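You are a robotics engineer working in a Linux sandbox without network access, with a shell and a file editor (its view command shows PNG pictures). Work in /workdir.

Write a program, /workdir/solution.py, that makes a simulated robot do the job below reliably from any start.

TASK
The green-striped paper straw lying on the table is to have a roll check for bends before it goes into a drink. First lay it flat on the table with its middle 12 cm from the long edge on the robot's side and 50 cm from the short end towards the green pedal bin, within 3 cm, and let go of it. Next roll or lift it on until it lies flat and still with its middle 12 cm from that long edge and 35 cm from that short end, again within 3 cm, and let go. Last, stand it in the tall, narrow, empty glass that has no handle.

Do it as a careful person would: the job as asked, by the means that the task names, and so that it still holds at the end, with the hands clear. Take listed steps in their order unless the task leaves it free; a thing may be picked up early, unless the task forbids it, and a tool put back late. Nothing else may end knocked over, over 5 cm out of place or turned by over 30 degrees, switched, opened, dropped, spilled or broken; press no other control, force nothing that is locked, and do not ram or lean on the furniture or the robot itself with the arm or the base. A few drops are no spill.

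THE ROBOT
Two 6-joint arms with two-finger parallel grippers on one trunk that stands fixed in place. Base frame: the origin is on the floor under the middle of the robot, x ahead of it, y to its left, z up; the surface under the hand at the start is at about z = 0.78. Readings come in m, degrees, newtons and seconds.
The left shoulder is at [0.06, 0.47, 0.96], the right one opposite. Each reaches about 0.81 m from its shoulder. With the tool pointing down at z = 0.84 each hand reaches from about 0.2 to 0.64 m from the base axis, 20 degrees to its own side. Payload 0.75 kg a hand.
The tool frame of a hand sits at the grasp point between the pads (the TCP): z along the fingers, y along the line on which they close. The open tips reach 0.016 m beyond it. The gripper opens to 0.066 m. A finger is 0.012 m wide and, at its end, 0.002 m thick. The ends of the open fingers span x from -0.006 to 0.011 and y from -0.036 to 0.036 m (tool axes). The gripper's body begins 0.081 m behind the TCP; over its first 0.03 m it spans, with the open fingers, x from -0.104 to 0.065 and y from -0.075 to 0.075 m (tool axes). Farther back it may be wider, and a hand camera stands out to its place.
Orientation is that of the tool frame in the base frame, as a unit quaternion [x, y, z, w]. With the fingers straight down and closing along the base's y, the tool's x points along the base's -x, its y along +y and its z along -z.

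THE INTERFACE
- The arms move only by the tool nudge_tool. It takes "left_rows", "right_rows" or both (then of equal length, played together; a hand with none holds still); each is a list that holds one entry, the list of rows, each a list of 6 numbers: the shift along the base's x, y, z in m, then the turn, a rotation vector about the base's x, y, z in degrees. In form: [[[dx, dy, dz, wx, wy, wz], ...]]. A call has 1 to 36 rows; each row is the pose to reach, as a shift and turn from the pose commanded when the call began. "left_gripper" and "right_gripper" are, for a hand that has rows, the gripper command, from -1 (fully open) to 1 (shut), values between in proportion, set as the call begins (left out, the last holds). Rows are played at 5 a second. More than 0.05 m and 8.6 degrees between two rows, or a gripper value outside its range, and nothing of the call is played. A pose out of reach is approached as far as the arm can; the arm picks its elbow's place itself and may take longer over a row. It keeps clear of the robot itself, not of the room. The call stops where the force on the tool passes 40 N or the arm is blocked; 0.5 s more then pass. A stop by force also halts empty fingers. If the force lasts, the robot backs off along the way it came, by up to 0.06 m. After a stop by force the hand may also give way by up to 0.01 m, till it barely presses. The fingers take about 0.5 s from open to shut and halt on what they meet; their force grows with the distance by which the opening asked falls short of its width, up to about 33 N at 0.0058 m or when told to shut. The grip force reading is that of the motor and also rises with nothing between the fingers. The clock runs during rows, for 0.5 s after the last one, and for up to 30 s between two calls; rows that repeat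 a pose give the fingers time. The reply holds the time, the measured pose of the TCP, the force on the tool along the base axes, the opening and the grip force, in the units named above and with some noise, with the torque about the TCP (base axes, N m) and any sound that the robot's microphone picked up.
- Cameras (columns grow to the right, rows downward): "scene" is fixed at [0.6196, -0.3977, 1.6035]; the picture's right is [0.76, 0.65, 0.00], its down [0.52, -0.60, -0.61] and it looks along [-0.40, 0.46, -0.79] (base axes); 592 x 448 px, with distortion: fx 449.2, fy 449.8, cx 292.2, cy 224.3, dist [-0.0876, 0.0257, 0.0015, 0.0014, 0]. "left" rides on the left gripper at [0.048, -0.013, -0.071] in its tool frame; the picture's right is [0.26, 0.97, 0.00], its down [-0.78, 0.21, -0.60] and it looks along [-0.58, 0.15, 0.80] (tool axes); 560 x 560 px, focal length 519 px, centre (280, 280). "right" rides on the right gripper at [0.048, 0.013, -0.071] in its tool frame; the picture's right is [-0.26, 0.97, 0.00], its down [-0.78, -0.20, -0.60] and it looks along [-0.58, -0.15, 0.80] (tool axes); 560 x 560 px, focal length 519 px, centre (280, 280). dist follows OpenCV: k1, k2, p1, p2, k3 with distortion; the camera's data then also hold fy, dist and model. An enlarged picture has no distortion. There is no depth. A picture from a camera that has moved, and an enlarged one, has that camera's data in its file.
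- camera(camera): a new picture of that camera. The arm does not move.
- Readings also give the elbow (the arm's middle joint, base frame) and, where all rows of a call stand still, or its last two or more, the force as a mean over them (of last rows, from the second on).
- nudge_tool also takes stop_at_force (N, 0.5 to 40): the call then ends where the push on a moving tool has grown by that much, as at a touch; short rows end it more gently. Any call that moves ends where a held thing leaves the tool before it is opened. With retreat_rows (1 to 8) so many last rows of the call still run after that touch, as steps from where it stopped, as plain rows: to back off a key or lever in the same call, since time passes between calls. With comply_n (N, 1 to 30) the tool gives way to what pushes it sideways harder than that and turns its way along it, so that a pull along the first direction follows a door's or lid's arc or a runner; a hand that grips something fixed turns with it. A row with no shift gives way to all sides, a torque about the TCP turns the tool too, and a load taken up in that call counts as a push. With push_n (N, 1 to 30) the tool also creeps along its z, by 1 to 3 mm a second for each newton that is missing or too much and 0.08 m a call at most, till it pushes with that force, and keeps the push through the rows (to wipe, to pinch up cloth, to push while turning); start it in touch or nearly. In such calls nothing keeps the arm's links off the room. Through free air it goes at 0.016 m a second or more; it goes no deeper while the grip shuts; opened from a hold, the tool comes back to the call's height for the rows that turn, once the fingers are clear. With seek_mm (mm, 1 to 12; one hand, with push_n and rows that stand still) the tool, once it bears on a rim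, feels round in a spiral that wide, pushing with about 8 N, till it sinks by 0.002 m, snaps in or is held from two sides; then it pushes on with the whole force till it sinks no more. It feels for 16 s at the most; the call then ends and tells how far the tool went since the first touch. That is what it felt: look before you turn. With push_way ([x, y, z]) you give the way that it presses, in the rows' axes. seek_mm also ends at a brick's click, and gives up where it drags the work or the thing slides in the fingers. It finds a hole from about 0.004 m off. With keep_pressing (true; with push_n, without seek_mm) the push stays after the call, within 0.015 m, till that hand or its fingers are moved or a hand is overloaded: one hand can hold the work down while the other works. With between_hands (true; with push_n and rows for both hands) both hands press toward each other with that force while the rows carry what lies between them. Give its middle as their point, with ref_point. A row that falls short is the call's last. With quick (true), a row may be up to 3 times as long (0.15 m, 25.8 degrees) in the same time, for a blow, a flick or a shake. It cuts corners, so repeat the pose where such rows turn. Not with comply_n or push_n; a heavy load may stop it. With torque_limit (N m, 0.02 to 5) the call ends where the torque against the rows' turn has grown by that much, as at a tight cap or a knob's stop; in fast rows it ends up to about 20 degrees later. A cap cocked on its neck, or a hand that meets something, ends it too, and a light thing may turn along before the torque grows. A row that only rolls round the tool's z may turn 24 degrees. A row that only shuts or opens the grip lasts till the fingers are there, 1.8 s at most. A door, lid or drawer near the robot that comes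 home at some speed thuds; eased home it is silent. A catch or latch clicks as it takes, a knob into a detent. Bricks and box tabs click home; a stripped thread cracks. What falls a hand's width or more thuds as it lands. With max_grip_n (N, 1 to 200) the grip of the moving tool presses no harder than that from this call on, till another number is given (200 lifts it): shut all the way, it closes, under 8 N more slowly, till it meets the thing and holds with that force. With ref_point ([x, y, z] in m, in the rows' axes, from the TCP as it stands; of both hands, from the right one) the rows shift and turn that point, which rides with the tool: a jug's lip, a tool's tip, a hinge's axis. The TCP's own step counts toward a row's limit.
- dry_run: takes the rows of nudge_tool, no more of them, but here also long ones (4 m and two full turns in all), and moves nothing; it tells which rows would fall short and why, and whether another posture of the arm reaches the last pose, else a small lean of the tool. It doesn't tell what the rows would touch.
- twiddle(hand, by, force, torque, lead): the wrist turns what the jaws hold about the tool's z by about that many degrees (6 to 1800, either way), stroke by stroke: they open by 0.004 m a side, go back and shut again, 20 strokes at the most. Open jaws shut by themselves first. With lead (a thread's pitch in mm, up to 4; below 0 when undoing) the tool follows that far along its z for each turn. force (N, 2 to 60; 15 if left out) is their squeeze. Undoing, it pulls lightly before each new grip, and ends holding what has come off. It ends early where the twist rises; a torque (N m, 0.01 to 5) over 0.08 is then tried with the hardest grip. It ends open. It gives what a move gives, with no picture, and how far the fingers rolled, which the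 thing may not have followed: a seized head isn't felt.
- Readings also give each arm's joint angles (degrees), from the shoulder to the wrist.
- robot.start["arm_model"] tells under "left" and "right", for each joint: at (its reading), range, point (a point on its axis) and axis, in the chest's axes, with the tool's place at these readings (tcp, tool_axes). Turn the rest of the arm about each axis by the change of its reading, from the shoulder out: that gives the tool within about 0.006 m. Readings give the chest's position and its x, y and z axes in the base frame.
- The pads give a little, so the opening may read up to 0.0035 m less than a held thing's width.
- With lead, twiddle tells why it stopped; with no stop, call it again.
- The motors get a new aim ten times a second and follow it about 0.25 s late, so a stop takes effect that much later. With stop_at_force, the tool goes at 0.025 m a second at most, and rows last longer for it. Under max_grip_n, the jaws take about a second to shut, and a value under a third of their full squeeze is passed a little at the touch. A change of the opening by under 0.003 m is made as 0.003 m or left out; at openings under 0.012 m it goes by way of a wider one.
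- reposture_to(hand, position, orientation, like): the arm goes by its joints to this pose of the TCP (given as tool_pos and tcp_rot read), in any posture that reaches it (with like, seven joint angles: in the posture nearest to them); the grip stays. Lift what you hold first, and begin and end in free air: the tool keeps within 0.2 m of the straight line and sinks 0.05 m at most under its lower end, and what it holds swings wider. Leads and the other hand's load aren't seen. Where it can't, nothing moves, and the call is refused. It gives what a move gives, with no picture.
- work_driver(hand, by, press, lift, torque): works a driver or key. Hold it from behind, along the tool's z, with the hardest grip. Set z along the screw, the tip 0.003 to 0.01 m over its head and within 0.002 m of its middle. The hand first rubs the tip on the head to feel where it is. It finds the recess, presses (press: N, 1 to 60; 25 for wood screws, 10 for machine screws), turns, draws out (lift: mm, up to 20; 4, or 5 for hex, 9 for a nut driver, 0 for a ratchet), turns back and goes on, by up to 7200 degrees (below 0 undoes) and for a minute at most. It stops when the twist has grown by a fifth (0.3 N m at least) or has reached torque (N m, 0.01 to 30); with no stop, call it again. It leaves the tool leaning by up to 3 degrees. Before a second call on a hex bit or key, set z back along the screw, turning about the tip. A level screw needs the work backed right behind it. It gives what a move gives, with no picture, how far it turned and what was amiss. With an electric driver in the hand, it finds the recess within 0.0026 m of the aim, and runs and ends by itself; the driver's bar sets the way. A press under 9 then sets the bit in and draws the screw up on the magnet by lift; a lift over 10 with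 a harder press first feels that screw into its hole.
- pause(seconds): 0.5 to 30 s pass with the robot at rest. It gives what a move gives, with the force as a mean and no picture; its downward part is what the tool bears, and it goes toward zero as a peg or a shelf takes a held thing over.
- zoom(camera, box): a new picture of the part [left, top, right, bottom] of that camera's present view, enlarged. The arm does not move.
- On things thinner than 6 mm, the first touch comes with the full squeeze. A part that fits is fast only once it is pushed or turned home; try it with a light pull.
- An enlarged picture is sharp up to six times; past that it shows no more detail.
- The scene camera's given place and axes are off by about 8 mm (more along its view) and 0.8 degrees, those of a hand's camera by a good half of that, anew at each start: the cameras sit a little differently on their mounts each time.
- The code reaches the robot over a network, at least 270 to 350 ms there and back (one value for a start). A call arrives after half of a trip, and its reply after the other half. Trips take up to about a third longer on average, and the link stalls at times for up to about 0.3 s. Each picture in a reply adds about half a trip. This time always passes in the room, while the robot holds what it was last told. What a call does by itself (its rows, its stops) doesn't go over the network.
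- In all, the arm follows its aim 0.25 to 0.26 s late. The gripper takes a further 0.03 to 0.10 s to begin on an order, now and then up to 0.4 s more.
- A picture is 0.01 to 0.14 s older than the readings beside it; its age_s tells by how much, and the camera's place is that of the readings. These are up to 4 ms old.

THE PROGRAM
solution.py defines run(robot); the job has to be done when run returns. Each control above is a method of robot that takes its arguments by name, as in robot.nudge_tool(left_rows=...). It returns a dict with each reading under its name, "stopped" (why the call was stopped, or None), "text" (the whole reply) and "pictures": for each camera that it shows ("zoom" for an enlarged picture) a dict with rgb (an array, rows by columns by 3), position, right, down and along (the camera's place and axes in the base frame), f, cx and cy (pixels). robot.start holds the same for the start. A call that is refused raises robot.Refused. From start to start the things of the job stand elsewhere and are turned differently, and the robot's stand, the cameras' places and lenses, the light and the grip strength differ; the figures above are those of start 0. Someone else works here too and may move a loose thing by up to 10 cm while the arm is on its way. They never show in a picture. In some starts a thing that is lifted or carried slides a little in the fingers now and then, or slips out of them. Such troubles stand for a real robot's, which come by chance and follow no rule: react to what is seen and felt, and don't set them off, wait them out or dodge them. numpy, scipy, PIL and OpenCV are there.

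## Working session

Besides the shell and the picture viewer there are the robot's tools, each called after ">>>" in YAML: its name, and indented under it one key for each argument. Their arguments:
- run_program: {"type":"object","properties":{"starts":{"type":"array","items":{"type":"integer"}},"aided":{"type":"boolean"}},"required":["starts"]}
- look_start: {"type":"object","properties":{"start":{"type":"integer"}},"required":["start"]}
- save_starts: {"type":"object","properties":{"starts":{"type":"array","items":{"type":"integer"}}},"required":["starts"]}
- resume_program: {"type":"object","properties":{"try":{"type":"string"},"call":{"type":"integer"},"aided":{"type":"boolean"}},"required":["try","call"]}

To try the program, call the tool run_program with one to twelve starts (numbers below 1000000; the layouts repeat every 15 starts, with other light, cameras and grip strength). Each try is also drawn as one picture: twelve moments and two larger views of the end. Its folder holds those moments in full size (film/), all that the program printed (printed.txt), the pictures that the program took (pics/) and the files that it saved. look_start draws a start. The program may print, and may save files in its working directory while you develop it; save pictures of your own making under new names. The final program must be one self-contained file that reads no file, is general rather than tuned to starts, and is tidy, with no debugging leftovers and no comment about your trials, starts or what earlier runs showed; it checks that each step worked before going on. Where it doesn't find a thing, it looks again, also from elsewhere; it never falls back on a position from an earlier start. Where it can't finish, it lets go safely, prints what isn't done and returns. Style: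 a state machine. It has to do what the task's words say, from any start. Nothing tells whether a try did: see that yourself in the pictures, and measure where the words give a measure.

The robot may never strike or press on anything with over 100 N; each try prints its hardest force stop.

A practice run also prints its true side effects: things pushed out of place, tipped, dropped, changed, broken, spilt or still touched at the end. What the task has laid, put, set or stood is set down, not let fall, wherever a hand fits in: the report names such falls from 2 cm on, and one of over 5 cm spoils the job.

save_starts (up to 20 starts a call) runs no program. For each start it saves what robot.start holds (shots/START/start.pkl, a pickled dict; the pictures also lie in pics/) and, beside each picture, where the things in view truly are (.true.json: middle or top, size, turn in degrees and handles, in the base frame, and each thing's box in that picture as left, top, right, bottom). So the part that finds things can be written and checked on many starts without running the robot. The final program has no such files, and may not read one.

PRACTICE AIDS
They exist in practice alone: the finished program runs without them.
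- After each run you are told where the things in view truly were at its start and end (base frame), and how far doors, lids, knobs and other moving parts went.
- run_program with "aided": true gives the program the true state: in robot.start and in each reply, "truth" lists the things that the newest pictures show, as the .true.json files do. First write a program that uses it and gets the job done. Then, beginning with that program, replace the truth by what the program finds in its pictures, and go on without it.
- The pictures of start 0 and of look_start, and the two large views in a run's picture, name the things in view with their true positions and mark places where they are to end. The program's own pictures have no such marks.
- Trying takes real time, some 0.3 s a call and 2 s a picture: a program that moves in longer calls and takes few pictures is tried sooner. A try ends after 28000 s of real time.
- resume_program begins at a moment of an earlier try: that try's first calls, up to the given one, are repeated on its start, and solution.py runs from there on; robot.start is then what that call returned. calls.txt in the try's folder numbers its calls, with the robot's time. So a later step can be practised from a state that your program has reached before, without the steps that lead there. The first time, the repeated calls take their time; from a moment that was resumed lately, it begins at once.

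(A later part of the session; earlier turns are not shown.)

```bash
cd /workdir && cat dev/p_plan.py; cat dev/x_grip5.py; cat /tmp/params.py; python3 dev/grips2.py 19 6
```

```text
# ---------------------------------------------------------------- planning

FINGERS = np.array([(x * wide, y * apart, z) for x in (-1, 1) for y in (-1, 0, 1)
                    for z, wide, apart in ((0.016, 0.008, 0.026), (-0.02, 0.016, 0.04), (-0.05, 0.022, 0.053))])
HOUSING = np.array([*itertools.product((-0.035, 0.035), np.linspace(-0.075, 0.075, 5), (-0.081, -0.115)),
                    *itertools.product((-0.104, -0.07), (-0.03, 0.03), (-0.081, -0.13)),
                    *itertools.product((0.065,), (-0.03, 0, 0.03), (-0.06, -0.11))])
LINK_RADIUS = 0.045
HEADINGS = np.arange(0.0, 360.0, 15.0)
TILTS = np.arange(-30.0, 41.0, 10.0)
OFFSETS = np.array([-0.072, -0.06, -0.03, 0.0, 0.03, 0.06, 0.072])
NEVER = 1000.0


@dataclass
class Plan:
    """A pick and what follows it. The straw's middle lies `offset` ahead of the pads."""
    arm: Arm
    offset: float
    pick: np.ndarray
    way: np.ndarray
    target: np.ndarray


def holding(middle, heading, tilt, offset):
    """The poses that hold a level straw."""
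    return pinching(middle - np.asarray(offset)[..., None] * level(heading), heading, tilt)


def upright_tilt(tilt, offset):
    """The tilt at which the longer part of the straw points down."""
    return tilt - 90 * np.sign(offset)


def straw_in_tool(tilt, offset):
    """The ends of a straw that was picked up level, in tool axes."""
    ahead = axes_of([0, 0, 0, 0, tilt]).T @ level(0.0)
    return PINCH + (offset + np.array([[-0.5], [0.5]]) * STRAW_LENGTH) * ahead


class Planner:
    """Chooses hand, grip and the straw's turn, with an eye on the steps that are still to come."""

    def __init__(self, arms, table, rim, clutter, tried):
        self.arms, self.table, self.rim, self.clutter = arms, table, rim, clutter
        self.tried = tried    # how often each (side, offset) has been used in vain

    def spot(self, step):
        """Where to lay the straw for a mark: a little aside if the glass crowds it."""
        mark = self.table.point(*MARKS[step])
        away = (mark - self.rim) * [1, 1, 0]
        return mark + unit(away) * np.clip(0.075 - np.linalg.norm(away), 0, 0.014)

    def from_glass(self, points):
        aside = np.linalg.norm((points - self.rim)[..., :2], axis=-1) - GLASS_RADIUS
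        return np.hypot(aside.clip(0), (points[..., 2] - RIM_Z).clip(0))

    def from_clutter(self, points):
        index = np.moveaxis((points - CLUTTER_LOW) / VOXEL, -1, 0)
        return map_coordinates(self.clutter, index, order=1, mode="nearest")

    def pose_cost(self, arm, poses):
        """How awkward or crowded the poses are for the arm and its hand."""
        elbow, wrist, _, _ = arm.posture(poses)
        turned = np.swapaxes(axes_of(poses), -1, -2)
        fingers, housing = (poses[..., None, :3] + points @ turned for points in (FINGERS, HOUSING))
        links = np.concatenate([line(backed(poses, 0.14)[..., :3], wrist, 2), line(wrist, elbow, 6)], axis=-2)

        def gap(distance):
            return np.min([distance(fingers).min(-1), distance(housing).min(-1),
                           distance(links).min(-1) - LINK_RADIUS], axis=0)

        glass = gap(self.from_glass)
        stand = gap(lambda p: np.hypot((p[..., 0] - STAND_FRONT).clip(0), (p[..., 2] - STAND_TOP).clip(0)))
        table = housing[..., 2].min(-1) - TABLE_Z
        tight = np.stack([arm.strain(poses), ramp(glass, 0.05, 0.012), ramp(stand, 0.04, 0.015), ramp(table, 0.04, 0.02)])
        return (tight ** 2).sum(0) + NEVER * (tight.max(0) > 1) + 3 * ramp(gap(self.from_clutter), 0.04, 0) ** 2

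    def straw_cost(self, ends):
        points = line(ends[..., 0, :], ends[..., 1, :], 15)
        glass = ramp(self.from_glass(points).min(-1), 0.04, 0.012)
        return glass ** 2 + NEVER * (glass > 1) + 2 * ramp(self.from_clutter(points).min(-1), 0.03, 0) ** 2

    def hold_costs(self, middle, headings):
        """The cost of holding the lying straw, by arm, heading, tilt and offset."""
        heading, tilt, offset = np.meshgrid(headings, TILTS, OFFSETS, indexing="ij")
        poses = holding(middle, heading, tilt, offset)
        habit = 0.25 * (tilt / 30) ** 2 + 0.1 * (offset / 0.07) ** 2
        return np.array([np.maximum(self.pose_cost(arm, poses), self.pose_cost(arm, backed(poses, HOVER))) + habit
                         for arm in self.arms])

    def lay_costs(self, middle):
        ends = middle + level(HEADINGS)[:, None] * np.array([[-0.5], [0.5]]) * STRAW_LENGTH
        return self.hold_costs(middle, HEADINGS) + self.straw_cost(ends)[:, None, None]

    def over_glass(self, heading, tilt, offset, z):
        """The poses that hold the straw upright with its lower end at height z on the glass's axis."""
        point = self.rim + (z - self.rim[2] + STRAW_LENGTH / 2 + np.abs(offset))[..., None] * UP
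        return pinching(point, heading, upright_tilt(tilt, offset))

    def stand_costs(self):
        heading, tilt, offset = np.meshgrid(HEADINGS, TILTS, OFFSETS, indexing="ij")
        poses = np.array([self.over_glass(heading, tilt, offset, z)
                          for z in np.linspace(TABLE_Z + GLASS_FOOT, RIM_Z + RIM_CLEARANCE, 6)])
        poses = np.concatenate([poses, backed(poses[:1], HOVER)])
        return np.array([self.pose_cost(arm, poses).max(0) for arm in self.arms]) + NEVER * (np.abs(offset) < 0.05)

    def outlook(self, middle, next_costs):
        """The cost of ending a step at `middle`, counting the best way to go on from there."""
        lay = self.lay_costs(middle)
        onward = (self.hold_costs(middle, HEADINGS) + next_costs.min(axis=1, keepdims=True)).min(axis=(0, 2, 3))
        onward = np.minimum(onward, np.roll(onward, len(HEADINGS) // 2))
        return lay + np.minimum(onward, 10)[:, None, None]

    def plan(self, straw, step):
        """The best plan for a step; failing that, one that lays the straw in a handier place; or None."""
        costs = self.stand_costs()
        for later in reversed(range(step, len(MARKS))):
            costs = self.outlook(self.spot(later), costs)
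        plan = self.best_plan(straw, costs, self.spot(step) if step < len(MARKS) else None)
        for spot in ((0.15, 0.45), (0.15, 0.62), (0.2, 0.12)):
            if plan is None:
                middle = self.table.point(*spot)
                plan = self.best_plan(straw, self.outlook(middle, costs), middle, limit=10)
        return plan

    def best_plan(self, straw, end_costs, target, limit=NEVER):
        headings = bearing(straw.way) + np.array([0, 180])
        turns = np.abs(wrap(HEADINGS - headings[:, None]))[..., None, None]
        costs = self.hold_costs(straw.middle, headings)[:, :, None] + end_costs[:, None] + 0.002 * turns
        tried = np.array([[self.tried[arm.side, offset] for offset in OFFSETS] for arm in self.arms])
        costs += 0.3 * tried[:, None, None, None] ** 2
        best, best_cost = None, limit
        for flat in np.argsort(costs, axis=None)[:400]:
            index = np.unravel_index(flat, costs.shape)
            if costs[index] >= best_cost:
                break
            arm, start, end, tilt, offset = (v[k] for v, k in zip((self.arms, headings, HEADINGS, TILTS, OFFSETS), index))
            pick = holding(straw.middle, start, tilt, offset)
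            for way in self.ways(arm, straw.middle, pick, end, offset, target):
                cost = costs[index] + self.way_cost(arm, pick, way, offset)
                if cost < best_cost:
                    best, best_cost = Plan(arm, offset, pick, way, target), cost
        return best

    def ways(self, arm, middle, pick, heading, offset, target):
        """Ways for the hand from a pick: low over the table to a target, or up and over the glass."""
        lifted = shifted(pick, CARRY_HEIGHT * UP)
        for turn in both_turns(pick[3], heading):
            if target is None:
                high = arm.raised(pick, RIM_Z + 0.13)
                over = self.over_glass(pick[3] + turn, pick[4], offset, RIM_Z + RIM_CLEARANCE)
                yield np.vstack([line(lifted, high, 10), line(high, over, 25)[1:]])
                continue
            progress = np.linspace(0, 1, 25)
            for early, late in ((0, 1), (0.5, 1), (0, 0.5)):
                turned = pick[3] + turn * np.clip((progress - early) / (late - early), 0, 1)
                yield holding(line(middle, target, 25) + CARRY_HEIGHT * UP, turned, pick[4], offset)

    def way_cost(self, arm, pick, way, offset):
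        if not arm.can_follow(way):
            return NEVER
        hover = backed(pick, HOVER)
        ends = way[:, None, :3] + straw_in_tool(pick[4], offset) @ np.swapaxes(axes_of(way), -1, -2)
        coming = self.pose_cost(arm, line(hover, arm.raised(hover), 6))
        carrying = self.pose_cost(arm, way) + self.straw_cost(ends)
        return 0.5 * (coming.max() + carrying.max()) + 0.001 * abs(way[-1, 3] - way[0, 3]) + NEVER * (
            max(coming.max(), carrying.max()) >= NEVER)

    def viewpoints(self, arm, point, busy, seen_from):
        """Poses from which `arm` sees a point from a new side and stays clear of the other arm, the best first."""
        heading, distance, z = np.meshgrid(np.arange(0.0, 360.0, 10.0), [0.2, 0.27, 0.33, 0.4], [1.05, 1.1])
        heading, distance, z = heading.ravel(), distance.ravel(), z.ravel()
        tilt = np.degrees(np.arctan2(distance + 0.07, z + 0.04 - point[2])) - CAMERA_SLANT
        poses = pinching(point - distance[:, None] * level(heading) + (z - point[2])[:, None] * UP, heading, tilt)
        elbow, wrist, _, _ = busy.posture(busy.pose)
        other = np.vstack([line(busy.position, wrist, 5), line(wrist, elbow, 5)])
        own = line(poses[:, :3], arm.posture(poses)[1], 5)
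        apart = np.linalg.norm(own[:, :, None] - other, axis=-1).min(axis=(1, 2))
        costs = (self.pose_cost(arm, poses) + ramp(apart, 0.32, 0.2) ** 2 + NEVER * (apart < 0.2)
                 + 3 * np.abs(distance - 0.3) + (level(heading) @ level(bearing(point - seen_from))) ** 4)
        chosen = []
        for k in np.argsort(costs):
            if costs[k] < NEVER and all(abs(wrap(heading[k] - pose[3])) >= 30 for pose in chosen):
                chosen.append(poses[k])
        return chosen[:3]


def _exp(robot):
    arm = Arm(robot, "left")
    st = [t for t in robot.start["truth"] if t["name"] == "paper straw"][0]
    lo, hi, over, count = PARAMS[round(float(robot.start["pictures"]["scene"]["position"][0]), 4)]
    note = [""]
    def ask(w, **k):
        r = arm.reading = robot.nudge_tool(left_rows=[[[0.0] * 6] * 2], left_gripper=1 - 2 * w / 66, **k)
        if r["stopped"]:
            note[0] += "!"
        return r["left_gripper_width"] * 1000
    gf = lambda: arm.reading["left_grip_force"]
    pick = holding(np.array(st["centre"]), -90., 0., 0.03)
    arm.move(backed(pick, HOVER), opening=0.044)
    arm.move(backed(pick, 0.025), gently=True); arm.settle(backed(pick, 0.02), 0.005)
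    arm.touch_down(pick)
    ask(16); arm.creep(1)
    z = arm.position[2]
    out = [f"aim {lo}-{hi} +{over}: fr{gf()}"]
    for k in range(4):
        arm.call([[0, 0, 0.003, 0, 0, 0]])
        ask(22); ask(15)
        out.append(f"fr{gf()}({1000 * (arm.position[2] - z):.1f})")
        if gf() < 0.4 and k > 0:
            break
    for n in range(count):
        for k in range(12):
            pre = ask(13)
            aim = lo + (2 * pre - lo) % 2
            if aim <= hi:
                break
            ask(8.5)
            if k % 4 == 3:
                ask(66)
        else:
            continue
        note[0] = ""
        w = ask(aim + over)
        f = gf()
        arm.reading = robot.nudge_tool(left_rows=[[[0.0, 0, 0.0002, 0, 0, 0], [0.0] * 6]])
        out.append(f"{aim:.1f}>{w:.1f}@{f}{note[0]}" + (f"/{arm.opening*1000:.1f}@{gf()}" if abs(gf() - f) > 1.2 else ""))
        if note[0] or gf() > 12 or arm.opening < 0.0046:
            break
    ask(30)
    arm.move(backed(pick, HOVER))
    dbg("RESULT", *out)
_run = _exp

PARAMS = {0.7876: (3.5, 4.2, 0, 8), 0.9049: (3.5, 4.2, 0, 8), 0.6303: (3.5, 4.2, 0, 8), -0.0465: (3.7, 4.4, 0.7, 12), 0.7589: (3.7, 4.4, 0.7, 12), 0.7929: (3.7, 4.4, 0.7, 12), 0.5353: (3.7, 4.4, 0.7, 12), 0.8425: (3.7, 4.4, 0.7, 12), -0.151: (4.4, 5.0, 0.5, 12), 0.7437: (4.4, 5.0, 0.5, 12)}
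019_start0
   #31l t-20 z797.7  13.1 -0.2 13.1 +0.2 13.1 *5.1@3.8(1.5s) +15.4[5.1@3.8] +12.7[5.1@4.0]
   #86l t-20 z793.4  14.1@2.4 +0.0 12.8 -0.2 12.8 7.7 12.8 9.6 12.5 9.0 13.1 *5.1@3.8(1.2s) +12.6[5.1@3.6] +16.1[5.1@4.0]
   #141r t0 z797.7  13.1 +0.0 13.1@0.5 +0.0 12.8 7.7 12.5 9.0 13.4 *5.4@2.2(1.4s) +2.8[5.4@1.8] +23.7[5.4@1.9]
019_start1
   #37l t-0 z795.3  13.0@1.4 +0.0 13.9@1.3 +0.0 13.0@0.6 +0.0 13.3 *5.8@0.0(2.0s) 12.5 9.0 12.8 9.3 13.0 *4.3@1.6(1.4s) +15.1[4.3@1.2] +14.0[4.3@0.9]
   #110l t10 z794.4  13.0@1.2 +0.0 13.3@0.8 +0.0 12.8 9.3@0.4 13.3 *5.5@0.2(1.7s) 13.3 *4.3@0.1(1.5s) 13.3 *4.6@0.7(1.5s) 12.5 *4.9@0.1(1.5s) 12.8 9.3 13.3 *4.6@0.7(1.7s) 13.3 *4.6@0.2(1.3s) 13.6 9.0 13.3 *4.6@1.3(1.4s) 13.3 *4.6@1.1(1.5s) 12.8 9.3 13.0 *4.6@1.6(1.3s) +11.1[4.6@2.1] +20.1[4.6@1.7]
   #193r t10 z797.6  12.8@0.9 +0.0 12.8 +0.1 12.5 9.0@0.9 13.3 *4.6@0.7(1.5s) 12.2 *4.6@0.1(1.5s) 12.8 7.5 12.2 *4.6@1.1(1.3s) 12.2 *4.6@1.1(1.3s) 11.9 *5.5@0.0(1.5s) 12.2 *4.6@0.0(1.3s) 12.2 *4.6@0.5(1.3s) 12.8 *5.2@0.0(1.5s) 12.2 *4.6@0.1(1.4s) 12.8 9.0 12.2 *4.6@1.7(1.5s) +5.2[4.6@1.4] +23.4[4.6@1.5]
019_start3
   #34l t10 z797.6  12.6@0.6 +0.0 12.9 -0.1 12.6 9.0 12.9 7.5 12.6 9.0 12.9 7.8 12.9 *5.7@0.0(1.4s) 12.6 9.3 13.2 *5.4@2.4(1.2s) +9.4[5.4@2.7] +18.4[5.4@3.0]
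   #99l t20 z798.0  12.6 +0.0 12.9 +0.0 12.6 9.3 13.5 8.7 12.9 7.5 13.5 9.0 12.9 *4.2@0.4(1.6s) 13.5 8.7 12.6 9.6 13.5 9.0 12.9 7.8 12.9 *5.7@0.0(1.4s) 12.6 9.6 12.6 9.0 12.9 8.1
   #172r t20 z800.4  13.2@1.3 +0.0 13.2 +0.1 12.9 8.1 13.2 *5.1@2.3(1.4s) +2.0[4.5@0.1] +22.1[4.5@0.1]
   #212r t10 z798.8  13.2@0.4 +0.0 12.6 +0.0 13.2 *4.8@0.8(1.2s) 13.5 9.0@0.4 12.6 8.7 13.2 *4.8@0.1(1.5s) 12.9 *5.7@0.2(1.5s) 12.9 7.5 12.6 9.0 13.5 8.7 13.2 *4.5@0.5(1.3s) 12.6 *5.4@0.0(1.4s) 13.5 8.7 12.9 7.8 13.2 *4.5@0.3(1.4s)
   #282l t10 z797.7  12.6@0.9 +0.0 12.9 +0.0 13.2 *4.5@0.1(1.4s) 13.5 9.0 12.9 8.1 12.9 8.1 12.9 *4.2@1.2(1.2s) 13.2 *4.5@0.0(1.2s) 12.6 9.0 13.2 *4.5@0.3(1.4s) 13.5 8.7 12.9 *5.7@0.0(1.4s) 12.6 9.3 13.2 *4.5@0.1(1.2s) 12.6 9.3
   #357l t20 z798.5  13.5@0.4 -0.1 12.6 -0.1 13.2 *4.5@0.8(1.4s) 13.5 9.0 12.9 7.8 12.9 7.8 12.6 *5.4@0.1(1.2s) 13.5 9.0 12.9 7.8 12.9 9.6 13.5 9.0 12.9 *4.2@1.1(1.4s) 13.2 *4.5@0.0(1.2s) 12.6 9.3 13.2 *4.5@0.1(1.4s)
019_start4
   #42l t0 z795.6  13.2@1.4 +0.0 12.5@0.5 +0.0 13.4@0.7 +0.0 13.4 *5.5@2.7(1.5s) +13.0[5.5@3.0] +16.0[5.5@2.7]
   #100l t10 z795.2  13.7@2.8 +0.0 14.2@3.6 +0.0 13.4@1.5 +0.0 12.5 9.1 12.7 7.7@1.4 13.0@0.8 +0.0 12.7 *4.1@0.0(2.2s) 13.0 *4.1@0.0(1.6s) 13.2 *4.3@0.1(1.5s) 13.2 *4.3@0.0(1.5s) 13.2 *4.8@0.0(1.5s) 12.7 *5.5@0.0(1.6s) 13.4 *4.8@0.0(1.5s) 12.7 9.6 13.4 *4.8@0.1(1.6s)
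   #168r t10 z798.6  13.0 -1.9 -0.2 13.0 +0.0 12.7 9.6 13.2 *4.3@0.1(1.5s) 13.0 *5.8@0.0(1.3s) 13.4 *4.8@0.1(1.5s) 13.4 *4.8@0.0(1.5s) 13.4 *4.8@0.0(1.3s) 13.2 *4.6@0.0(1.5s) 13.2 *4.1@0.0(1.3s) 12.5 9.1 13.0 *4.1@0.1(1.5s) 12.5 9.1 13.2 *4.1@0.0(1.3s) 12.5 8.9
   #248l t20 z794.6  14.2@3.1 +0.0 12.7 +0.0 12.7 9.6@1.0 12.5 9.6@1.2 12.5@0.4 9.8@1.8 12.7 9.4 13.2 *5.3@1.9(1.6s) +11.3[5.3@2.3] +21.6[5.3@2.0]
   #318r t0 z794.6  13.0@1.1 -0.1 13.4@0.9 +0.0 13.4 *5.3@2.3(1.5s) +3.6[5.3@2.1] +28.1[5.3@2.0]
019_start5
   #40l t-0 z795.7  13.7@3.8 +0.0 14.1@4.8 +0.1 13.3@1.7 +0.0 12.6@0.8 +0.0 12.6 9.2 13.3 *5.2@1.9(1.9s) +16.9[5.2@2.5] +12.9[5.2@2.7]
   #107r t21 z796.5  12.9 +0.0 12.9 +0.0 12.6 9.2 12.6 9.2 12.6 8.9 13.3 *5.2@2.3(1.4s) -0.1[5.2@2.7] +30.4[5.2@3.0]
   #168r t0 z794.8  14.4@4.3 +0.0 14.1@3.4 +0.0 13.3 *4.1@0.3(1.6s) 12.6 9.2 12.6 9.2@0.6 12.9 8.9@2.1 13.3 *4.4@0.5(1.4s) 13.3 *4.4@0.6(1.4s) 12.6 9.2 13.3@0.8 +0.0 12.6 8.9 12.6 *5.2@0.1(1.6s) 13.3 *4.8@0.0(1.4s) 13.3 *4.4@0.0(1.5s) 12.9 7.8
   #242r t0 z795.1  14.1@3.9 +0.0 13.7@2.8 +0.0 12.9@1.1 +0.0 12.9 7.8 12.6 9.2 13.3 *4.4@0.2(1.5s) 12.9 *5.6@0.1(1.4s) 13.3 *4.4@0.1(1.4s) 12.9 8.1 12.9 7.8 13.3 *4.8@0.2(1.3s) 13.3 *4.4@0.1(1.5s) 12.9 8.1 12.6 8.9 12.9 7.8
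   #317r t0 z794.9  14.4@4.3 +0.0 14.4@3.1 -0.1 12.9 8.1@2.0 12.9 8.1 12.6 9.6@0.7 12.9 8.9@1.9 13.3 *4.4@0.3(1.3s) 12.9 7.8 12.9 8.1 13.3 *4.4@0.0(1.5s) 12.6 9.2 12.6 *5.2@0.1(1.4s) 12.6 8.9 13.3 *4.1@0.0(1.4s) 12.6 9.6@2.6
   #392r t0 z795.0  14.4@5.1 +0.0 14.1@4.6 +0.0 13.3@1.6 +0.0 12.9 7.8 12.6 8.9 12.6 9.2 12.9 *4.1@0.0(1.4s) 12.6 9.2 12.9 7.8 12.6 8.9 12.6 9.2 12.6 *5.2@0.0(1.5s) 12.6 9.2 12.9 7.8 12.6 9.2
019_start6
   #56l t30 z800.6  13.0@1.6 +0.0 13.0 +0.0 13.0 *5.2@4.1(1.3s) +6.0[5.2@4.3] +23.6[5.2@4.4]
   #95r t10 z799.7  13.1 -0.1 13.3@0.4 +0.0 13.1 *5.2@3.0(1.3s) +3.2[5.2@3.1] +22.6[5.2@3.2]
   #155l t20 z799.4  13.3@2.0 -0.1 13.0 -0.3 12.8 7.6 12.6 9.2 13.1 *5.0@3.3(1.4s) +7.6[5.0@3.5] +17.3[5.0@3.3]
   #213r t-10 z796.3  14.8@4.1 +0.0 14.2@5.2 +0.0 13.5@1.2 +0.1 13.1 *5.2@1.6(1.3s) +5.5[5.2@2.4] +23.0[5.2@2.1]
019_start7
   #39l t0 z796.2  14.6@4.7 +0.0 13.3 -0.2 13.3 *5.4@3.1(1.6s) +12.8[5.4@3.5] +15.3[5.4@3.3]
   #89l t10 z798.0  13.8@2.9 -0.1 12.8 -0.3 12.8 7.7 12.8 9.4 13.3 *5.3@2.2(1.3s) +11.5[5.3@2.4] +16.2[5.3@2.1]
   #142r t20 z801.2  12.8@1.3 +0.0 12.6 -0.1 12.6 9.0 12.9 7.8 12.9 7.7 12.8 9.4 13.3 *5.3@2.3(1.4s) +5.1[5.3@1.8] +19.5[5.3@1.7]
019_start8
   #34l t30 z798.3  15.4@5.9 +0.0 13.3 -0.3 13.3 *5.3@1.6(1.4s) +18.7[5.3@2.2]
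   #91l t21 z796.9  13.0@0.4 +0.0 13.2 -0.1 13.1 *5.2@2.6(1.4s) +10.6[5.2@1.9] +18.8[5.2@3.1]
   #140r t10 z799.8  13.7@3.3 +0.0 13.0 -0.1 13.1 *5.2@2.9(1.5s) +7.8[5.2@2.3] +18.0[5.2@3.0]
019_start9
   #44l t10 z797.9  13.4@3.3 +0.0 12.6 -0.1 12.6 9.0 13.2 *5.3@2.7(1.4s) +4.2[5.3@2.6] +23.9[5.3@2.8]
   #92l t20 z798.5  12.8 +0.0 12.8 -0.2 12.8 7.8 12.6 9.5 13.4 *4.0@0.3(1.8s) 13.0 *4.0@0.1(1.3s) 13.0 *4.0@0.4(1.3s) 13.0 *4.0@0.2(1.3s) 13.0 *4.0@0.0(1.4s) 13.0 *4.0@0.1(1.3s) 13.0 *4.0@0.1(1.5s) 13.0 *4.0@0.1(1.4s) 13.0 *4.2@0.1(1.4s) 13.0 *4.2@0.1(1.6s) 13.2 *4.4@0.1(1.3s)
   #167l t21 z799.0  14.1@1.7 +0.0 13.4 -0.1 13.2 *4.4@0.0(1.6s) 13.4 *4.8@0.1(1.5s) 12.8 7.6 12.6 9.0 13.0 *4.2@0.1(1.3s) 13.2 *4.4@0.1(1.5s) 12.6 9.0 13.0 *4.2@0.2(1.3s) 13.2 *4.4@0.1(1.4s) 13.4 *4.6@0.1(1.6s) 12.6 9.5 13.4 *4.8@0.0(1.5s) 12.8 7.8
   #242l t-21 z796.3  13.4 +0.0 13.4@0.4 -0.1 13.4 *4.8@0.1(1.5s) 12.8 7.8 12.8 7.6 12.6 9.0 13.0 *4.2@0.1(1.3s) 13.2 *4.4@0.0(1.5s) 13.4 *4.8@0.7(1.6s) 12.8 7.8 12.6 9.5 13.4 *4.6@0.1(1.5s) 12.6 9.5 13.4 *4.8@0.1(1.3s) 12.8 7.8
   #316l t-20 z796.5  12.6 -0.1 12.6 +0.0 12.6 9.2 12.8 7.8 12.6 9.2 13.2 *4.4@0.0(1.5s) 12.6 *5.0@0.0(1.5s) 13.0 *4.2@0.1(1.5s) 13.0 *4.2@0.1(1.4s) 13.2 *4.4@0.0(1.5s) 13.4 *4.8@0.0(1.5s) 12.8 *5.9@0.0(1.5s) 12.8 9.5 12.6 9.0 13.0 *4.0@0.1(1.5s)
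   #385l t20 z798.7  12.8 +0.0 12.8 -0.1 12.8 7.6 12.6 9.2 13.2 *4.2@0.0(1.3s) 13.2 *4.6@0.0(1.5s) 12.6 *5.5@0.0(1.6s) 13.4 *4.6@0.1(1.5s) 12.6 9.5 13.4 *4.8@0.0(1.3s) 12.8 7.8 12.6 *5.3@0.0(1.5s) 13.2 *4.6@0.0(1.5s) 12.6 9.2 13.2 *4.4@0.0(1.5s)
019_start10
   #43l t30 z794.7  12.9 -0.1 13.4 +0.0 12.6 9.0 12.9 7.8 12.9 7.6 12.6 9.0 12.9 *4.5@0.1(2.1s) 13.4 *5.0@0.0(1.2s) 13.4 *4.5@0.2(1.4s) 12.6 9.2 13.4 *4.8@0.1(1.4s) 12.9 *5.6@0.0(1.4s) 12.6 9.0 13.2@0.7 +0.0 12.6 9.0
   #121l t-30 z791.9  12.6 +0.1 13.4 +0.0 13.2 *4.2@0.0(1.4s) 12.9 7.6 13.2 *4.2@0.0(1.4s) 12.3 *4.8@0.2(1.2s) 12.9 *4.2@0.2(1.2s) 12.6 9.5 12.6 9.0 12.9 7.8 13.2 *4.5@0.0(1.4s) 12.6 *5.3@0.1(1.4s) 13.2 *4.5@0.1(1.2s) 12.6 9.0 13.4 *4.8@0.0(1.2s)
   #219l t30 z796.3  12.6 -0.5 -0.2 13.2 +0.0 13.7@0.6 +0.1 13.2 *4.2@0.1(1.4s) 13.2 *4.2@0.0(1.4s) 13.2 *4.5@0.0(1.2s) 13.4 *4.8@0.2(1.4s) 13.2 *4.2@0.1(1.4s) 13.2 *4.5@0.1(1.4s) 13.2 *4.2@0.1(1.4s) 12.6 9.5 13.4 *4.8@0.0(1.4s) 13.2 *4.5@0.1(1.4s) 13.4 *4.8@0.0(1.2s) 13.2 *4.2@0.1(1.2s)
   #296l t-30 z792.4  12.6 -0.1 12.9 +0.0 12.9 7.8 12.9 7.6 13.4 *4.5@0.1(1.4s) 12.6 9.0 13.2 *4.5@0.2(1.4s) 12.3 *5.0@0.0(1.4s) 12.9 9.2 13.4 *4.8@0.1(1.4s) 12.6 9.0 12.9 *4.2@0.1(1.4s) 12.9@0.4 9.5 13.2 *4.2@0.1(1.4s) 13.4 *4.5@0.1(1.2s)
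   #374l t-30 z792.2  12.9 -0.1 13.4 +0.1 12.6 9.5 12.9 7.6 12.9 7.8 13.2 *4.2@0.0(1.4s) 13.4 *4.5@0.1(1.4s) 12.9 7.6 12.9 9.5 12.9 7.6 12.9 9.5 12.6 *5.0@0.1(1.2s) 13.4 *4.5@0.0(1.3s) 12.6 9.2 13.2 *4.5@0.0(1.4s)
   #449l t-20 z795.6  12.9 -0.2 12.9 -0.6 12.6 9.2 13.4 *5.0@0.1(1.2s) 13.2 *4.5@0.0(1.4s) 12.6 9.0 13.4 *5.0@0.1(1.4s) 13.4@0.5 *4.5@0.0(1.4s) 13.2 *4.2@0.0(1.4s) 13.4 *5.0@0.1(1.2s) 13.4 *4.5@0.1(1.2s) 12.6 *5.3@0.1(1.4s) 12.6 9.2 12.9 8.1 12.6 9.5
```

```bash
cd /workdir && for d in runs/018_*; do echo $d $(grep RESULT $d/dbg.txt | cut -c22-); done; echo; for x in "1 37" "3 99" "9 92" "5 168"; do set -- $x; echo "start $1"; awk -v a=$2 '{n=$0; sub(/^\[ */,"",n); n=n+0; if(n>=a-1 && n<=a+22) print}' runs/019_start$1/dbg.txt | grep -v TRUTH | sed -E 's/d=\[[^]]*\]//; s/g=(0\.[0-9]{3})[0-9]*/g=\1/' | awk '{print} /g=0.851/{exit}' | cut -c1-150; done; grep -h "TRUTH straw" runs/019_start3/dbg.txt | head -12
```

```text
runs/018_start1 im 3.5-4.2 +0: fr3.7 fr3.4(-0.1) fr0.0(0.2) 3.6>4.1@0.1!
runs/018_start16 im 3.7-4.4 +0.7: fr5.1 fr0.2(0.3) fr0.4(0.3) fr0.1(0.2) 4.0>5.1@3.5 4.4>5.1@2.2!
runs/018_start20 im 3.7-4.4 +0.7: fr3.9 fr1.2(0.0) fr1.8(0.0) fr1.0(0.0) fr0.0(0.3) 3.8>4.9@3.7 3.8>5.3@3.1 3.8>5.3@3.6 3.8>5.3@2.3 3.8>4.9@4.6 3.8>5.3@2.8 3.8>5.3@3.0 3.8>4.9@4.4 3.8>5.3@3.6 3.8>4.9@3.3 3.8>5.3@3.0 3.8>4.9@4.1
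runs/018_start22 im 3.7-4.4 +0.7: fr5.8 fr0.0(0.3) fr0.1(0.3) 4.2>5.3@2.7 4.4>5.3@2.2 4.4>5.3@2.2 4.4>5.3@2.2 4.4>5.3@2.0 4.4>5.3@2.9 4.4>5.3@2.7 4.4>5.3@3.1 4.0>5.3@3.8 4.0>5.3@3.3 4.4>5.3@3.1 4.4>5.3@2.4
runs/018_start23 im 4.4-5.0 +0.5: fr5.6 fr0.1(0.1) fr0.0(0.2) 4.4>5.3@2.7 4.4>5.3@2.5 4.4>5.3@2.4 4.6>5.3@2.4 4.6>5.3@2.2 4.6>5.3@2.4 4.6>5.3@2.2 4.6>5.3@1.6 4.6>5.3@1.8 4.6>5.3@2.4 4.6>5.3@2.4 4.4>5.3@2.7
runs/018_start3 im 3.7-4.4 +0.7: fr0.6 fr0.2(0.2) fr0.0(0.2) 3.8>5.1@3.9 4.4>5.1@2.6!
runs/018_start31 im 4.4-5.0 +0.5: fr3.8 fr1.6(0.1) fr0.1(0.0) 4.4>5.3@2.3 4.4>5.3@2.6 4.4>5.3@2.4 4.8>5.3@1.9 4.4>5.3@2.1 4.6>5.3@1.0 4.8>5.3@1.8 4.6>5.3@1.8 4.4>5.3@1.7 4.4>5.3@2.3 4.4>5.3@1.9 4.8>5.3@1.2
runs/018_start5 im 3.5-4.2 +0: fr3.3 fr0.6(-0.1) fr0.5(0.0) fr0.3(0.2) 3.6>4.4@0.2!
runs/018_start7 im 3.5-4.2 +0: fr4.1 fr0.1(0.2) fr0.0(0.2) 3.8>4.8@0.0!
runs/018_start8 im 3.7-4.4 +0.7: fr7.1 fr0.1(0.3) fr0.0(0.2) 4.0>5.2@2.8 4.4>5.3@2.6 4.0>5.2@2.9 4.4>5.3@2.7 4.0>5.2@2.3 4.4>5.3@2.6 4.0>5.2@3.2 4.4>5.2@2.6 4.4>5.2@3.1 4.2>5.2@2.3 4.0>5.2@3.0 4.4>5.3@2.6

start 1
[ 36   59.8]   l n=1  g=None -> [0.4339 0.2685 0.7953] h=-90.6 t=-0.4 roll=-0.6 w=0.0435 gf=0.1 F=[-0.4, 1.0, 9.7]  
[ 37   61.2]   l n=2  g=0.606 -> [0.4354 0.268  0.7953] h=-90.6 t=-0.2 roll=-0.2 w=0.013 gf=1.4 F=[-1.7, 1.5, 8.7]  
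[ 38   62.3]   l n=1  g=None -> [0.4354 0.268  0.7953] h=-90.6 t=-0.2 roll=-0.2 w=0.013 gf=1.5 F=[-5.1, 3.5, 10.3]  
[ 39   63.7]   l n=2  g=0.393 -> [0.4343 0.268  0.7954] h=-90.5 t=-0.4 roll=-0.4 w=0.0194 gf=0.1 F=[-7.4, 5.4, 11.6]  
[ 40   65.0]   l n=2  g=0.606 -> [0.4357 0.268  0.7953] h=-90.6 t=-0.4 roll=-0.2 w=0.0139 gf=1.3 F=[-1.0, 1.2, 11.5]  
[ 41   66.1]   l n=1  g=None -> [0.4357 0.2679 0.7953] h=-90.6 t=-0.4 roll=-0.2 w=0.0139 gf=1.6 F=[-0.8, 1.2, 6.3]  
[ 42   67.4]   l n=2  g=0.393 -> [0.4345 0.2679 0.7954] h=-90.6 t=-0.5 roll=-0.3 w=0.02 gf=0.3 F=[-6.5, 5.1, 4.0]  
[ 43   68.7]   l n=2  g=0.606 -> [0.435  0.268  0.7953] h=-90.8 t=-0.5 roll=-0.2 w=0.013 gf=0.6 F=[3.8, -1.9, 7.7]  
[ 44   69.7]   l n=1  g=None -> [0.4349 0.268  0.7953] h=-90.8 t=-0.5 roll=-0.2 w=0.013 gf=0.6 F=[2.3, 0.5, 2.1]  
[ 45   71.2]   l n=2  g=0.393 -> [0.4344 0.2679 0.7953] h=-90.6 t=-0.4 roll=-0.4 w=0.0203 gf=0.3 F=[4.8, -2.4, 3.2]  
[ 46   72.7]   l n=2  g=0.606 -> [0.4343 0.268  0.7953] h=-90.6 t=-0.4 roll=-0.4 w=0.0133 gf=0.3 F=[4.3, -2.1, 2.3]  
[ 47   74.7]   l n=2  g=0.851 -> [0.434  0.268  0.7953] h=-90.8 t=-0.4 roll=-0.4 w=0.0058 gf=0.0 F=[-0.9, 1.2, 2.5]  
start 3
[ 98  137.3]   l n=1  g=None -> [0.3818 0.1518 0.7985] h=-104.1 t=19.9 roll=-0.3 w=0.0438 gf=0.0 F=[-5.6, 4.3, 6.2]  
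[ 99  138.9]   l n=2  g=0.606 -> [0.3825 0.1513 0.798 ] h=-104.1 t=19.9 roll=-0.2 w=0.0126 gf=0.1 F=[-6.1, 5.1, 5.6]  
[100  139.9]   l n=1  g=None -> [0.3826 0.1513 0.798 ] h=-104.1 t=19.9 roll=-0.1 w=0.0123 gf=0.1 F=[-3.9, 3.9, 7.8]  
[101  141.3]   l n=2  g=0.393 -> [0.382  0.1513 0.798 ] h=-104.2 t=20.0 roll=-0.2 w=0.0192 gf=0.0 F=[-0.5, 1.7, 12.2]  
[102  142.8]   l n=2  g=0.606 -> [0.3831 0.1511 0.7979] h=-104.2 t=20.1 roll=0.1 w=0.0129 gf=0.0 F=[-1.3, 2.2, 7.3]  
[103  143.8]   l n=1  g=None -> [0.3831 0.1511 0.7979] h=-104.2 t=20.1 roll=0.1 w=0.0132 gf=0.0 F=[-4.3, 4.7, 1.7]  
[104  145.6]   l n=2  g=0.393 -> [0.3825 0.1516 0.798 ] h=-104.2 t=20.0 roll=-0.1 w=0.0198 gf=0.0 F=[2.7, -1.6, 2.9]  
[105  147.1]   l n=2  g=0.606 -> [0.383  0.1515 0.7981] h=-104.2 t=20.0 roll=0.0 w=0.0126 gf=0.1 F=[0.5, -0.8, 0.2]  
[106  148.3]   l n=2  g=0.742 -> [0.3832 0.1513 0.7981] h=-104.2 t=20.0 roll=0.0 w=0.0093 gf=0.1 F=[2.8, -3.2, 1.4]  
[107  149.5]   l n=2  g=0.393 -> [0.3827 0.1515 0.7981] h=-104.2 t=20.0 roll=0.0 w=0.0204 gf=0.0 F=[-5.2, 2.8, 0.6]  
[108  150.9]   l n=2  g=0.606 -> [0.3831 0.1515 0.7981] h=-104.3 t=20.0 roll=0.1 w=0.0135 gf=0.1 F=[3.2, -2.0, 0.5]  
[109  152.5]   l n=2  g=0.742 -> [0.3829 0.1519 0.7981] h=-104.3 t=19.9 roll=0.0 w=0.0087 gf=0.0 F=[-6.5, 4.6, -0.1]  
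[110  154.7]   l n=2  g=0.393 -> [0.3828 0.1522 0.7982] h=-104.4 t=19.8 roll=-0.1 w=0.0198 gf=0.1 F=[-6.6, 4.8, 0.2]  
[111  156.1]   l n=2  g=0.606 -> [0.3831 0.1521 0.7982] h=-104.4 t=19.8 roll=-0.1 w=0.0129 gf=0.1 F=[3.9, -1.8, 0.9]  
[112  157.5]   l n=2  g=0.742 -> [0.3834 0.1517 0.798 ] h=-104.3 t=19.8 roll=0.1 w=0.0075 gf=0.0 F=[2.9, -2.1, 0.6]  
[113  158.9]   l n=2  g=0.393 -> [0.3831 0.1518 0.798 ] h=-104.3 t=19.7 roll=0.0 w=0.0195 gf=0.0 F=[-1.2, 1.1, -0.6]  
[114  160.3]   l n=2  g=0.606 -> [0.3833 0.1517 0.798 ] h=-104.2 t=19.8 roll=0.1 w=0.0135 gf=0.1 F=[4.1, -2.3, 1.6]  
[115  161.8]   l n=2  g=0.742 -> [0.3825 0.1515 0.7982] h=-104.4 t=20.0 roll=-0.1 w=0.009 gf=0.2 F=[2.4, -2.3, 0.9]  
[116  163.0]   l n=2  g=0.393 -> [0.3829 0.1515 0.7981] h=-104.3 t=20.0 roll=0.1 w=0.0198 gf=0.0 F=[3.4, -2.1, 0.9]  
[117  164.2]   l n=2  g=0.606 -> [0.3826 0.1519 0.798 ] h=-104.4 t=19.9 roll=-0.1 w=0.0129 gf=0.0 F=[-5.3, 3.3, -1.1]  
[118  165.8]   l n=2  g=0.851 -> [0.3825 0.1522 0.7981] h=-104.5 t=19.6 roll=-0.2 w=0.0042 gf=0.4 F=[-6.9, 4.2, -0.4]  
start 9
[ 91  140.5]   l n=1  g=None -> [0.3654 0.1173 0.7988] h=-91.0 t=19.6 roll=-0.5 w=0.0439 gf=0.1 F=[-7.5, 9.7, 6.7]  
[ 92  142.0]   l n=2  g=0.606 -> [0.3669 0.1164 0.7985] h=-90.9 t=19.7 roll=-0.2 w=0.0128 gf=0.0 F=[-4.3, 6.7, 8.4]  
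[ 93  143.2]   l n=1  g=None -> [0.367  0.1164 0.7985] h=-90.9 t=19.7 roll=-0.2 w=0.0126 gf=0.0 F=[-6.1, 7.9, 8.8]  
[ 94  145.7]   l n=2  g=0.393 -> [0.3673 0.1152 0.7989] h=-91.0 t=20.1 roll=-0.1 w=0.0199 gf=0.1 F=[4.7, -4.1, 1.1]  
[ 95  147.2]   l n=2  g=0.606 -> [0.3669 0.1154 0.7988] h=-91.1 t=20.1 roll=-0.1 w=0.0128 gf=0.0 F=[-2.5, 0.2, -0.6]  
[ 96  148.3]   l n=1  g=None -> [0.3668 0.1155 0.7986] h=-90.6 t=20.0 roll=-0.2 w=0.0128 gf=0.0 F=[-3.3, 2.9, 2.7]  
[ 97  150.7]   l n=2  g=0.393 -> [0.3662 0.1153 0.799 ] h=-90.7 t=20.0 roll=-0.4 w=0.0199 gf=0.1 F=[-6.9, 4.6, 0.0]  
[ 98  152.0]   l n=2  g=0.606 -> [0.3662 0.1146 0.7993] h=-90.9 t=20.3 roll=-0.4 w=0.0128 gf=0.1 F=[2.0, -1.4, 1.5]  
[ 99  153.5]   l n=2  g=0.742 -> [0.3663 0.115  0.7991] h=-90.6 t=20.0 roll=-0.4 w=0.0078 gf=0.1 F=[3.7, -3.3, 0.6]  
[100  155.4]   l n=2  g=0.393 -> [0.3661 0.1145 0.7992] h=-90.7 t=20.4 roll=-0.4 w=0.0197 gf=0.0 F=[1.2, -1.6, 1.8]  
[101  156.9]   l n=2  g=0.606 -> [0.3654 0.1147 0.7993] h=-90.8 t=20.3 roll=-0.6 w=0.0126 gf=0.0 F=[-6.5, 5.5, -0.3]  
[102  158.5]   l n=2  g=0.742 -> [0.3667 0.1148 0.7992] h=-90.4 t=20.2 roll=-0.4 w=0.0095 gf=0.0 F=[-0.9, 0.8, 0.2]  
[103  160.0]   l n=2  g=0.393 -> [0.3665 0.1149 0.7991] h=-90.4 t=20.2 roll=-0.4 w=0.0206 gf=0.1 F=[0.6, 1.4, -0.6]  
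[104  161.5]   l n=2  g=0.606 -> [0.3662 0.115  0.7992] h=-90.5 t=20.2 roll=-0.6 w=0.0134 gf=0.1 F=[-5.5, 4.9, -0.6]  
[105  163.3]   l n=2  g=0.851 -> [0.3662 0.1146 0.7993] h=-90.8 t=20.2 roll=-0.5 w=0.004 gf=0.3 F=[-1.5, 0.5, -0.5]  
start 5
[167  219.4]   r n=1  g=None -> [ 0.3541 -0.0638  0.7958] h=-166.0 t=-0.1 roll=-0.1 w=0.044 gf=0.0 F=[1.2, 1.1, 9.3]  
[168  220.8]   r n=2  g=0.606 -> [ 0.3562 -0.0686  0.7948] h=-166.6 t=0.1 roll=0.5 w=0.0144 gf=4.3 F=[-0.1, -2.7, 14.4]  
[169  221.8]   r n=1  g=None -> [ 0.3562 -0.0687  0.7948] h=-166.6 t=0.1 roll=0.5 w=0.0144 gf=4.0 F=[-3.5, -8.1, 14.4]  
[170  223.3]   r n=2  g=0.393 -> [ 0.3555 -0.0659  0.795 ] h=-166.1 t=-0.2 roll=0.0 w=0.0207 gf=1.7 F=[-1.0, -2.6, 12.4]  
[171  224.8]   r n=2  g=0.606 -> [ 0.3561 -0.067   0.795 ] h=-166.4 t=-0.2 roll=0.3 w=0.0141 gf=3.4 F=[2.8, 2.4, 15.2]  
[172  225.8]   r n=1  g=None -> [ 0.3561 -0.0671  0.795 ] h=-166.4 t=-0.2 roll=0.3 w=0.0137 gf=2.8 F=[3.1, 2.7, 10.3]  
[173  227.3]   r n=2  g=0.393 -> [ 0.3553 -0.065   0.7951] h=-166.2 t=-0.4 roll=-0.1 w=0.0192 gf=0.1 F=[-0.7, -0.6, 6.0]  
[174  228.7]   r n=2  g=0.606 -> [ 0.3553 -0.0657  0.7951] h=-165.9 t=-0.5 roll=0.1 w=0.0133 gf=0.2 F=[-0.3, -2.0, 6.3]  
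[175  230.3]   r n=2  g=0.851 -> [ 0.3552 -0.0654  0.7949] h=-166.0 t=-0.4 roll=-0.1 w=0.0041 gf=0.3 F=[4.0, 3.9, 8.5]  
[  0    0.0]    TRUTH straw [0.451, 0.21, 0.783] -90.0 0 [0.78, 0.786]
[ 44   69.1]    TRUTH straw [0.45, 0.21, 0.783] -90.0 23 [0.779, 0.787]
[ 59   92.0]    TRUTH straw [0.449, 0.21, 0.783] -91.0 22 [0.779, 0.787]
[ 60   93.2]    TRUTH straw [0.441, 0.213, 0.792] -90.0 19 [0.788, 0.797]
[ 61   94.5]    TRUTH straw [0.453, 0.207, 0.811] -90.0 22 [0.806, 0.816]
[ 62   94.5]    TRUTH straw [0.453, 0.207, 0.812] -90.0 22 [0.807, 0.817]
[ 63   97.4]    TRUTH straw [0.378, 0.095, 0.828] -105.0 23 [0.821, 0.835]
[ 66   99.8]    TRUTH straw [0.373, 0.09, 0.804] -105.0 23 [0.798, 0.81]
[ 67  100.8]    TRUTH straw [0.37, 0.091, 0.796] -105.0 22 [0.791, 0.801]
[ 68  101.8]    TRUTH straw [0.367, 0.093, 0.789] -104.0 21 [0.784, 0.794]
[ 69  102.9]    TRUTH straw [0.367, 0.094, 0.788] -104.0 21 [0.783, 0.793]
[ 70  104.1]    TRUTH straw [0.366, 0.094, 0.786] -104.0 21 [0.781, 0.791]
```

```bash
cd /workdir && for x in "1 25 56" "10 30 66" "9 75 108" "3 80 121" "5 140 178" "4 80 122"; do set -- $x; echo "start $1"; awk -v a=$2 -v b=$3 '{n=$0; sub(/^\[ */,"",n); n=n+0; if(n>=a && n<=b) print}' runs/019_start$1/dbg.txt | grep -E "TRUTH straw|g=0.851" | sed -E 's/d=\[[^]]*\]//; s/g=(0\.[0-9]{3})[0-9]*/g=\1/; s/-> .* w=/w=/; s/F=.*//' | cut -c1-120; done; for s in 16 3 7 1; do echo 018 $s; grep -E "g=0\.8[3-9]|TRUTH straw" runs/018_start$s/dbg.txt | sed -E 's/d=\[[^]]*\]//; s/g=(0\.[0-9]{3})[0-9]*/g=\1/; s/-> .* w=/w=/' | tail -5| cut -c1-200; done; ls runs/019_start1; tail -3 runs/019_start1/calls.txt | cut -c1-200
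```

```text
start 1
[ 47   74.7]   l n=2  g=0.851 w=0.0058 gf=0.0 
[ 47   74.7]    TRUTH straw [0.433, 0.273, 0.783] -85.0 29 [0.779, 0.787]
[ 48   76.1]    TRUTH straw [0.433, 0.273, 0.783] -85.0 28 [0.779, 0.787]
[ 56   87.4]   l n=2  g=0.851 w=0.0043 gf=1.6 
[ 56   87.4]    TRUTH straw [0.431, 0.272, 0.783] -85.0 28 [0.779, 0.787]
start 10
[ 43   66.6]    TRUTH straw [0.492, 0.026, 0.783] -90.0 12 [0.779, 0.786]
[ 44   67.6]    TRUTH straw [0.492, 0.026, 0.783] -90.0 11 [0.779, 0.786]
[ 45   68.8]    TRUTH straw [0.491, 0.026, 0.783] -90.0 23 [0.779, 0.787]
[ 46   70.0]    TRUTH straw [0.492, 0.026, 0.783] -91.0 23 [0.779, 0.787]
[ 50   75.0]    TRUTH straw [0.493, 0.026, 0.783] -91.0 23 [0.779, 0.787]
[ 62   91.8]   l n=2  g=0.851 w=0.0045 gf=0.1 
[ 62   91.8]    TRUTH straw [0.501, 0.026, 0.783] -84.0 23 [0.779, 0.787]
[ 65   95.6]   l n=2  g=0.851 w=0.005 gf=0.0 
start 9
[105  163.3]   l n=2  g=0.851 w=0.004 gf=0.3 
[105  163.3]    TRUTH straw [0.364, 0.042, 0.783] -92.0 24 [0.779, 0.787]
[106  164.8]    TRUTH straw [0.365, 0.042, 0.783] -92.0 23 [0.779, 0.787]
[108  167.7]   l n=2  g=0.851 w=0.004 gf=0.1 
[108  167.7]    TRUTH straw [0.366, 0.042, 0.783] -91.0 23 [0.779, 0.787]
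start 3
[106  148.3]    TRUTH straw [0.367, 0.095, 0.783] -105.0 23 [0.779, 0.787]
[112  157.5]    TRUTH straw [0.367, 0.094, 0.783] -105.0 23 [0.779, 0.787]
[118  165.8]   l n=2  g=0.851 w=0.0042 gf=0.4 
[118  165.8]    TRUTH straw [0.368, 0.095, 0.783] -104.0 20 [0.779, 0.787]
[119  167.3]    TRUTH straw [0.368, 0.095, 0.783] -104.0 23 [0.779, 0.787]
start 5
[140  185.8]    TRUTH straw [0.426, -0.054, 0.783] -171.0 25 [0.779, 0.787]
[141  187.2]    TRUTH straw [0.426, -0.054, 0.783] -171.0 23 [0.779, 0.787]
[168  220.8]    TRUTH straw [0.426, -0.056, 0.783] -170.0 23 [0.779, 0.787]
[175  230.3]   r n=2  g=0.851 w=0.0041 gf=0.3 
[175  230.3]    TRUTH straw [0.427, -0.06, 0.783] -173.0 23 [0.779, 0.787]
[176  231.8]    TRUTH straw [0.427, -0.059, 0.783] -172.0 23 [0.779, 0.787]
start 4
[119  177.7]   l n=2  g=0.851 w=0.0041 gf=0.0 
[119  177.7]    TRUTH straw [0.321, 0.04, 0.783] -88.0 23 [0.779, 0.787]
[122  182.2]   l n=2  g=0.851 w=0.0041 gf=0.0 
018 16
[ 26   31.4]   l n=2  g=0.857 w=0.0051 gf=3.5 F=[-1.9, 1.1, 1.5]  
[ 26   31.4]    TRUTH straw [0.43, 0.273, 0.783] -84.0 23 [0.779, 0.787]
[ 29   35.3]   l n=2  g=0.845 w=0.0051 gf=2.2 F=[-0.9, -0.2, -0.7] stopped in row 2 (left hand): the held thing left the tool; the commanded pose is now the measured one 
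[ 29   35.3]    TRUTH straw [0.43, 0.273, 0.783] -84.0 22 [0.779, 0.787]
[ 31   37.8]    TRUTH straw [0.43, 0.273, 0.783] -84.0 23 [0.779, 0.787]
018 3
[ 25   33.4]   l n=2  g=0.863 w=0.0051 gf=3.9 F=[-8.9, 5.0, 0.0]  
[ 25   33.4]    TRUTH straw [0.452, 0.211, 0.783] -89.0 23 [0.779, 0.787]
[ 26   34.7]    TRUTH straw [0.451, 0.211, 0.783] -89.0 24 [0.779, 0.787]
[ 27   36.1]    TRUTH straw [0.451, 0.211, 0.783] -89.0 23 [0.779, 0.787]
[ 28   37.8]   l n=2  g=0.845 w=0.0051 gf=2.6 F=[3.9, -2.6, 3.3] stopped in row 2 (left hand): the held thing left the tool; the commanded pose is now the measured one 
018 7
[  0    0.0]    TRUTH straw [0.414, 0.243, 0.783] -90.0 0 [0.78, 0.786]
[ 22   30.2]    TRUTH straw [0.413, 0.243, 0.783] -90.0 23 [0.779, 0.787]
[ 26   36.8]   l n=2  g=0.884 w=0.0048 gf=0.0 F=[1.1, -0.7, 0.2] stopped in row 2 (left hand): the held thing left the tool; the commanded pose is now the measured one 
[ 26   36.8]    TRUTH straw [0.412, 0.243, 0.783] -90.0 23 [0.779, 0.787]
018 1
[  0    0.0]    TRUTH straw [0.432, 0.273, 0.783] -90.0 0 [0.78, 0.786]
[ 13   17.2]    TRUTH straw [0.431, 0.273, 0.783] -90.0 23 [0.779, 0.787]
[ 22   28.9]   l n=2  g=0.890 w=0.0041 gf=0.1 F=[-1.1, -0.3, 0.2] stopped in row 2 (left hand): the held thing left the tool; the commanded pose is now the measured one 
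[ 22   28.9]    TRUTH straw [0.431, 0.273, 0.783] -84.0 23 [0.779, 0.787]
calls.txt
dbg.txt
film
film.png
pics
printed.txt
solution.py
263 371.0 s nudge_tool
264 371.3 s camera
265 374.8 s nudge_tool
```

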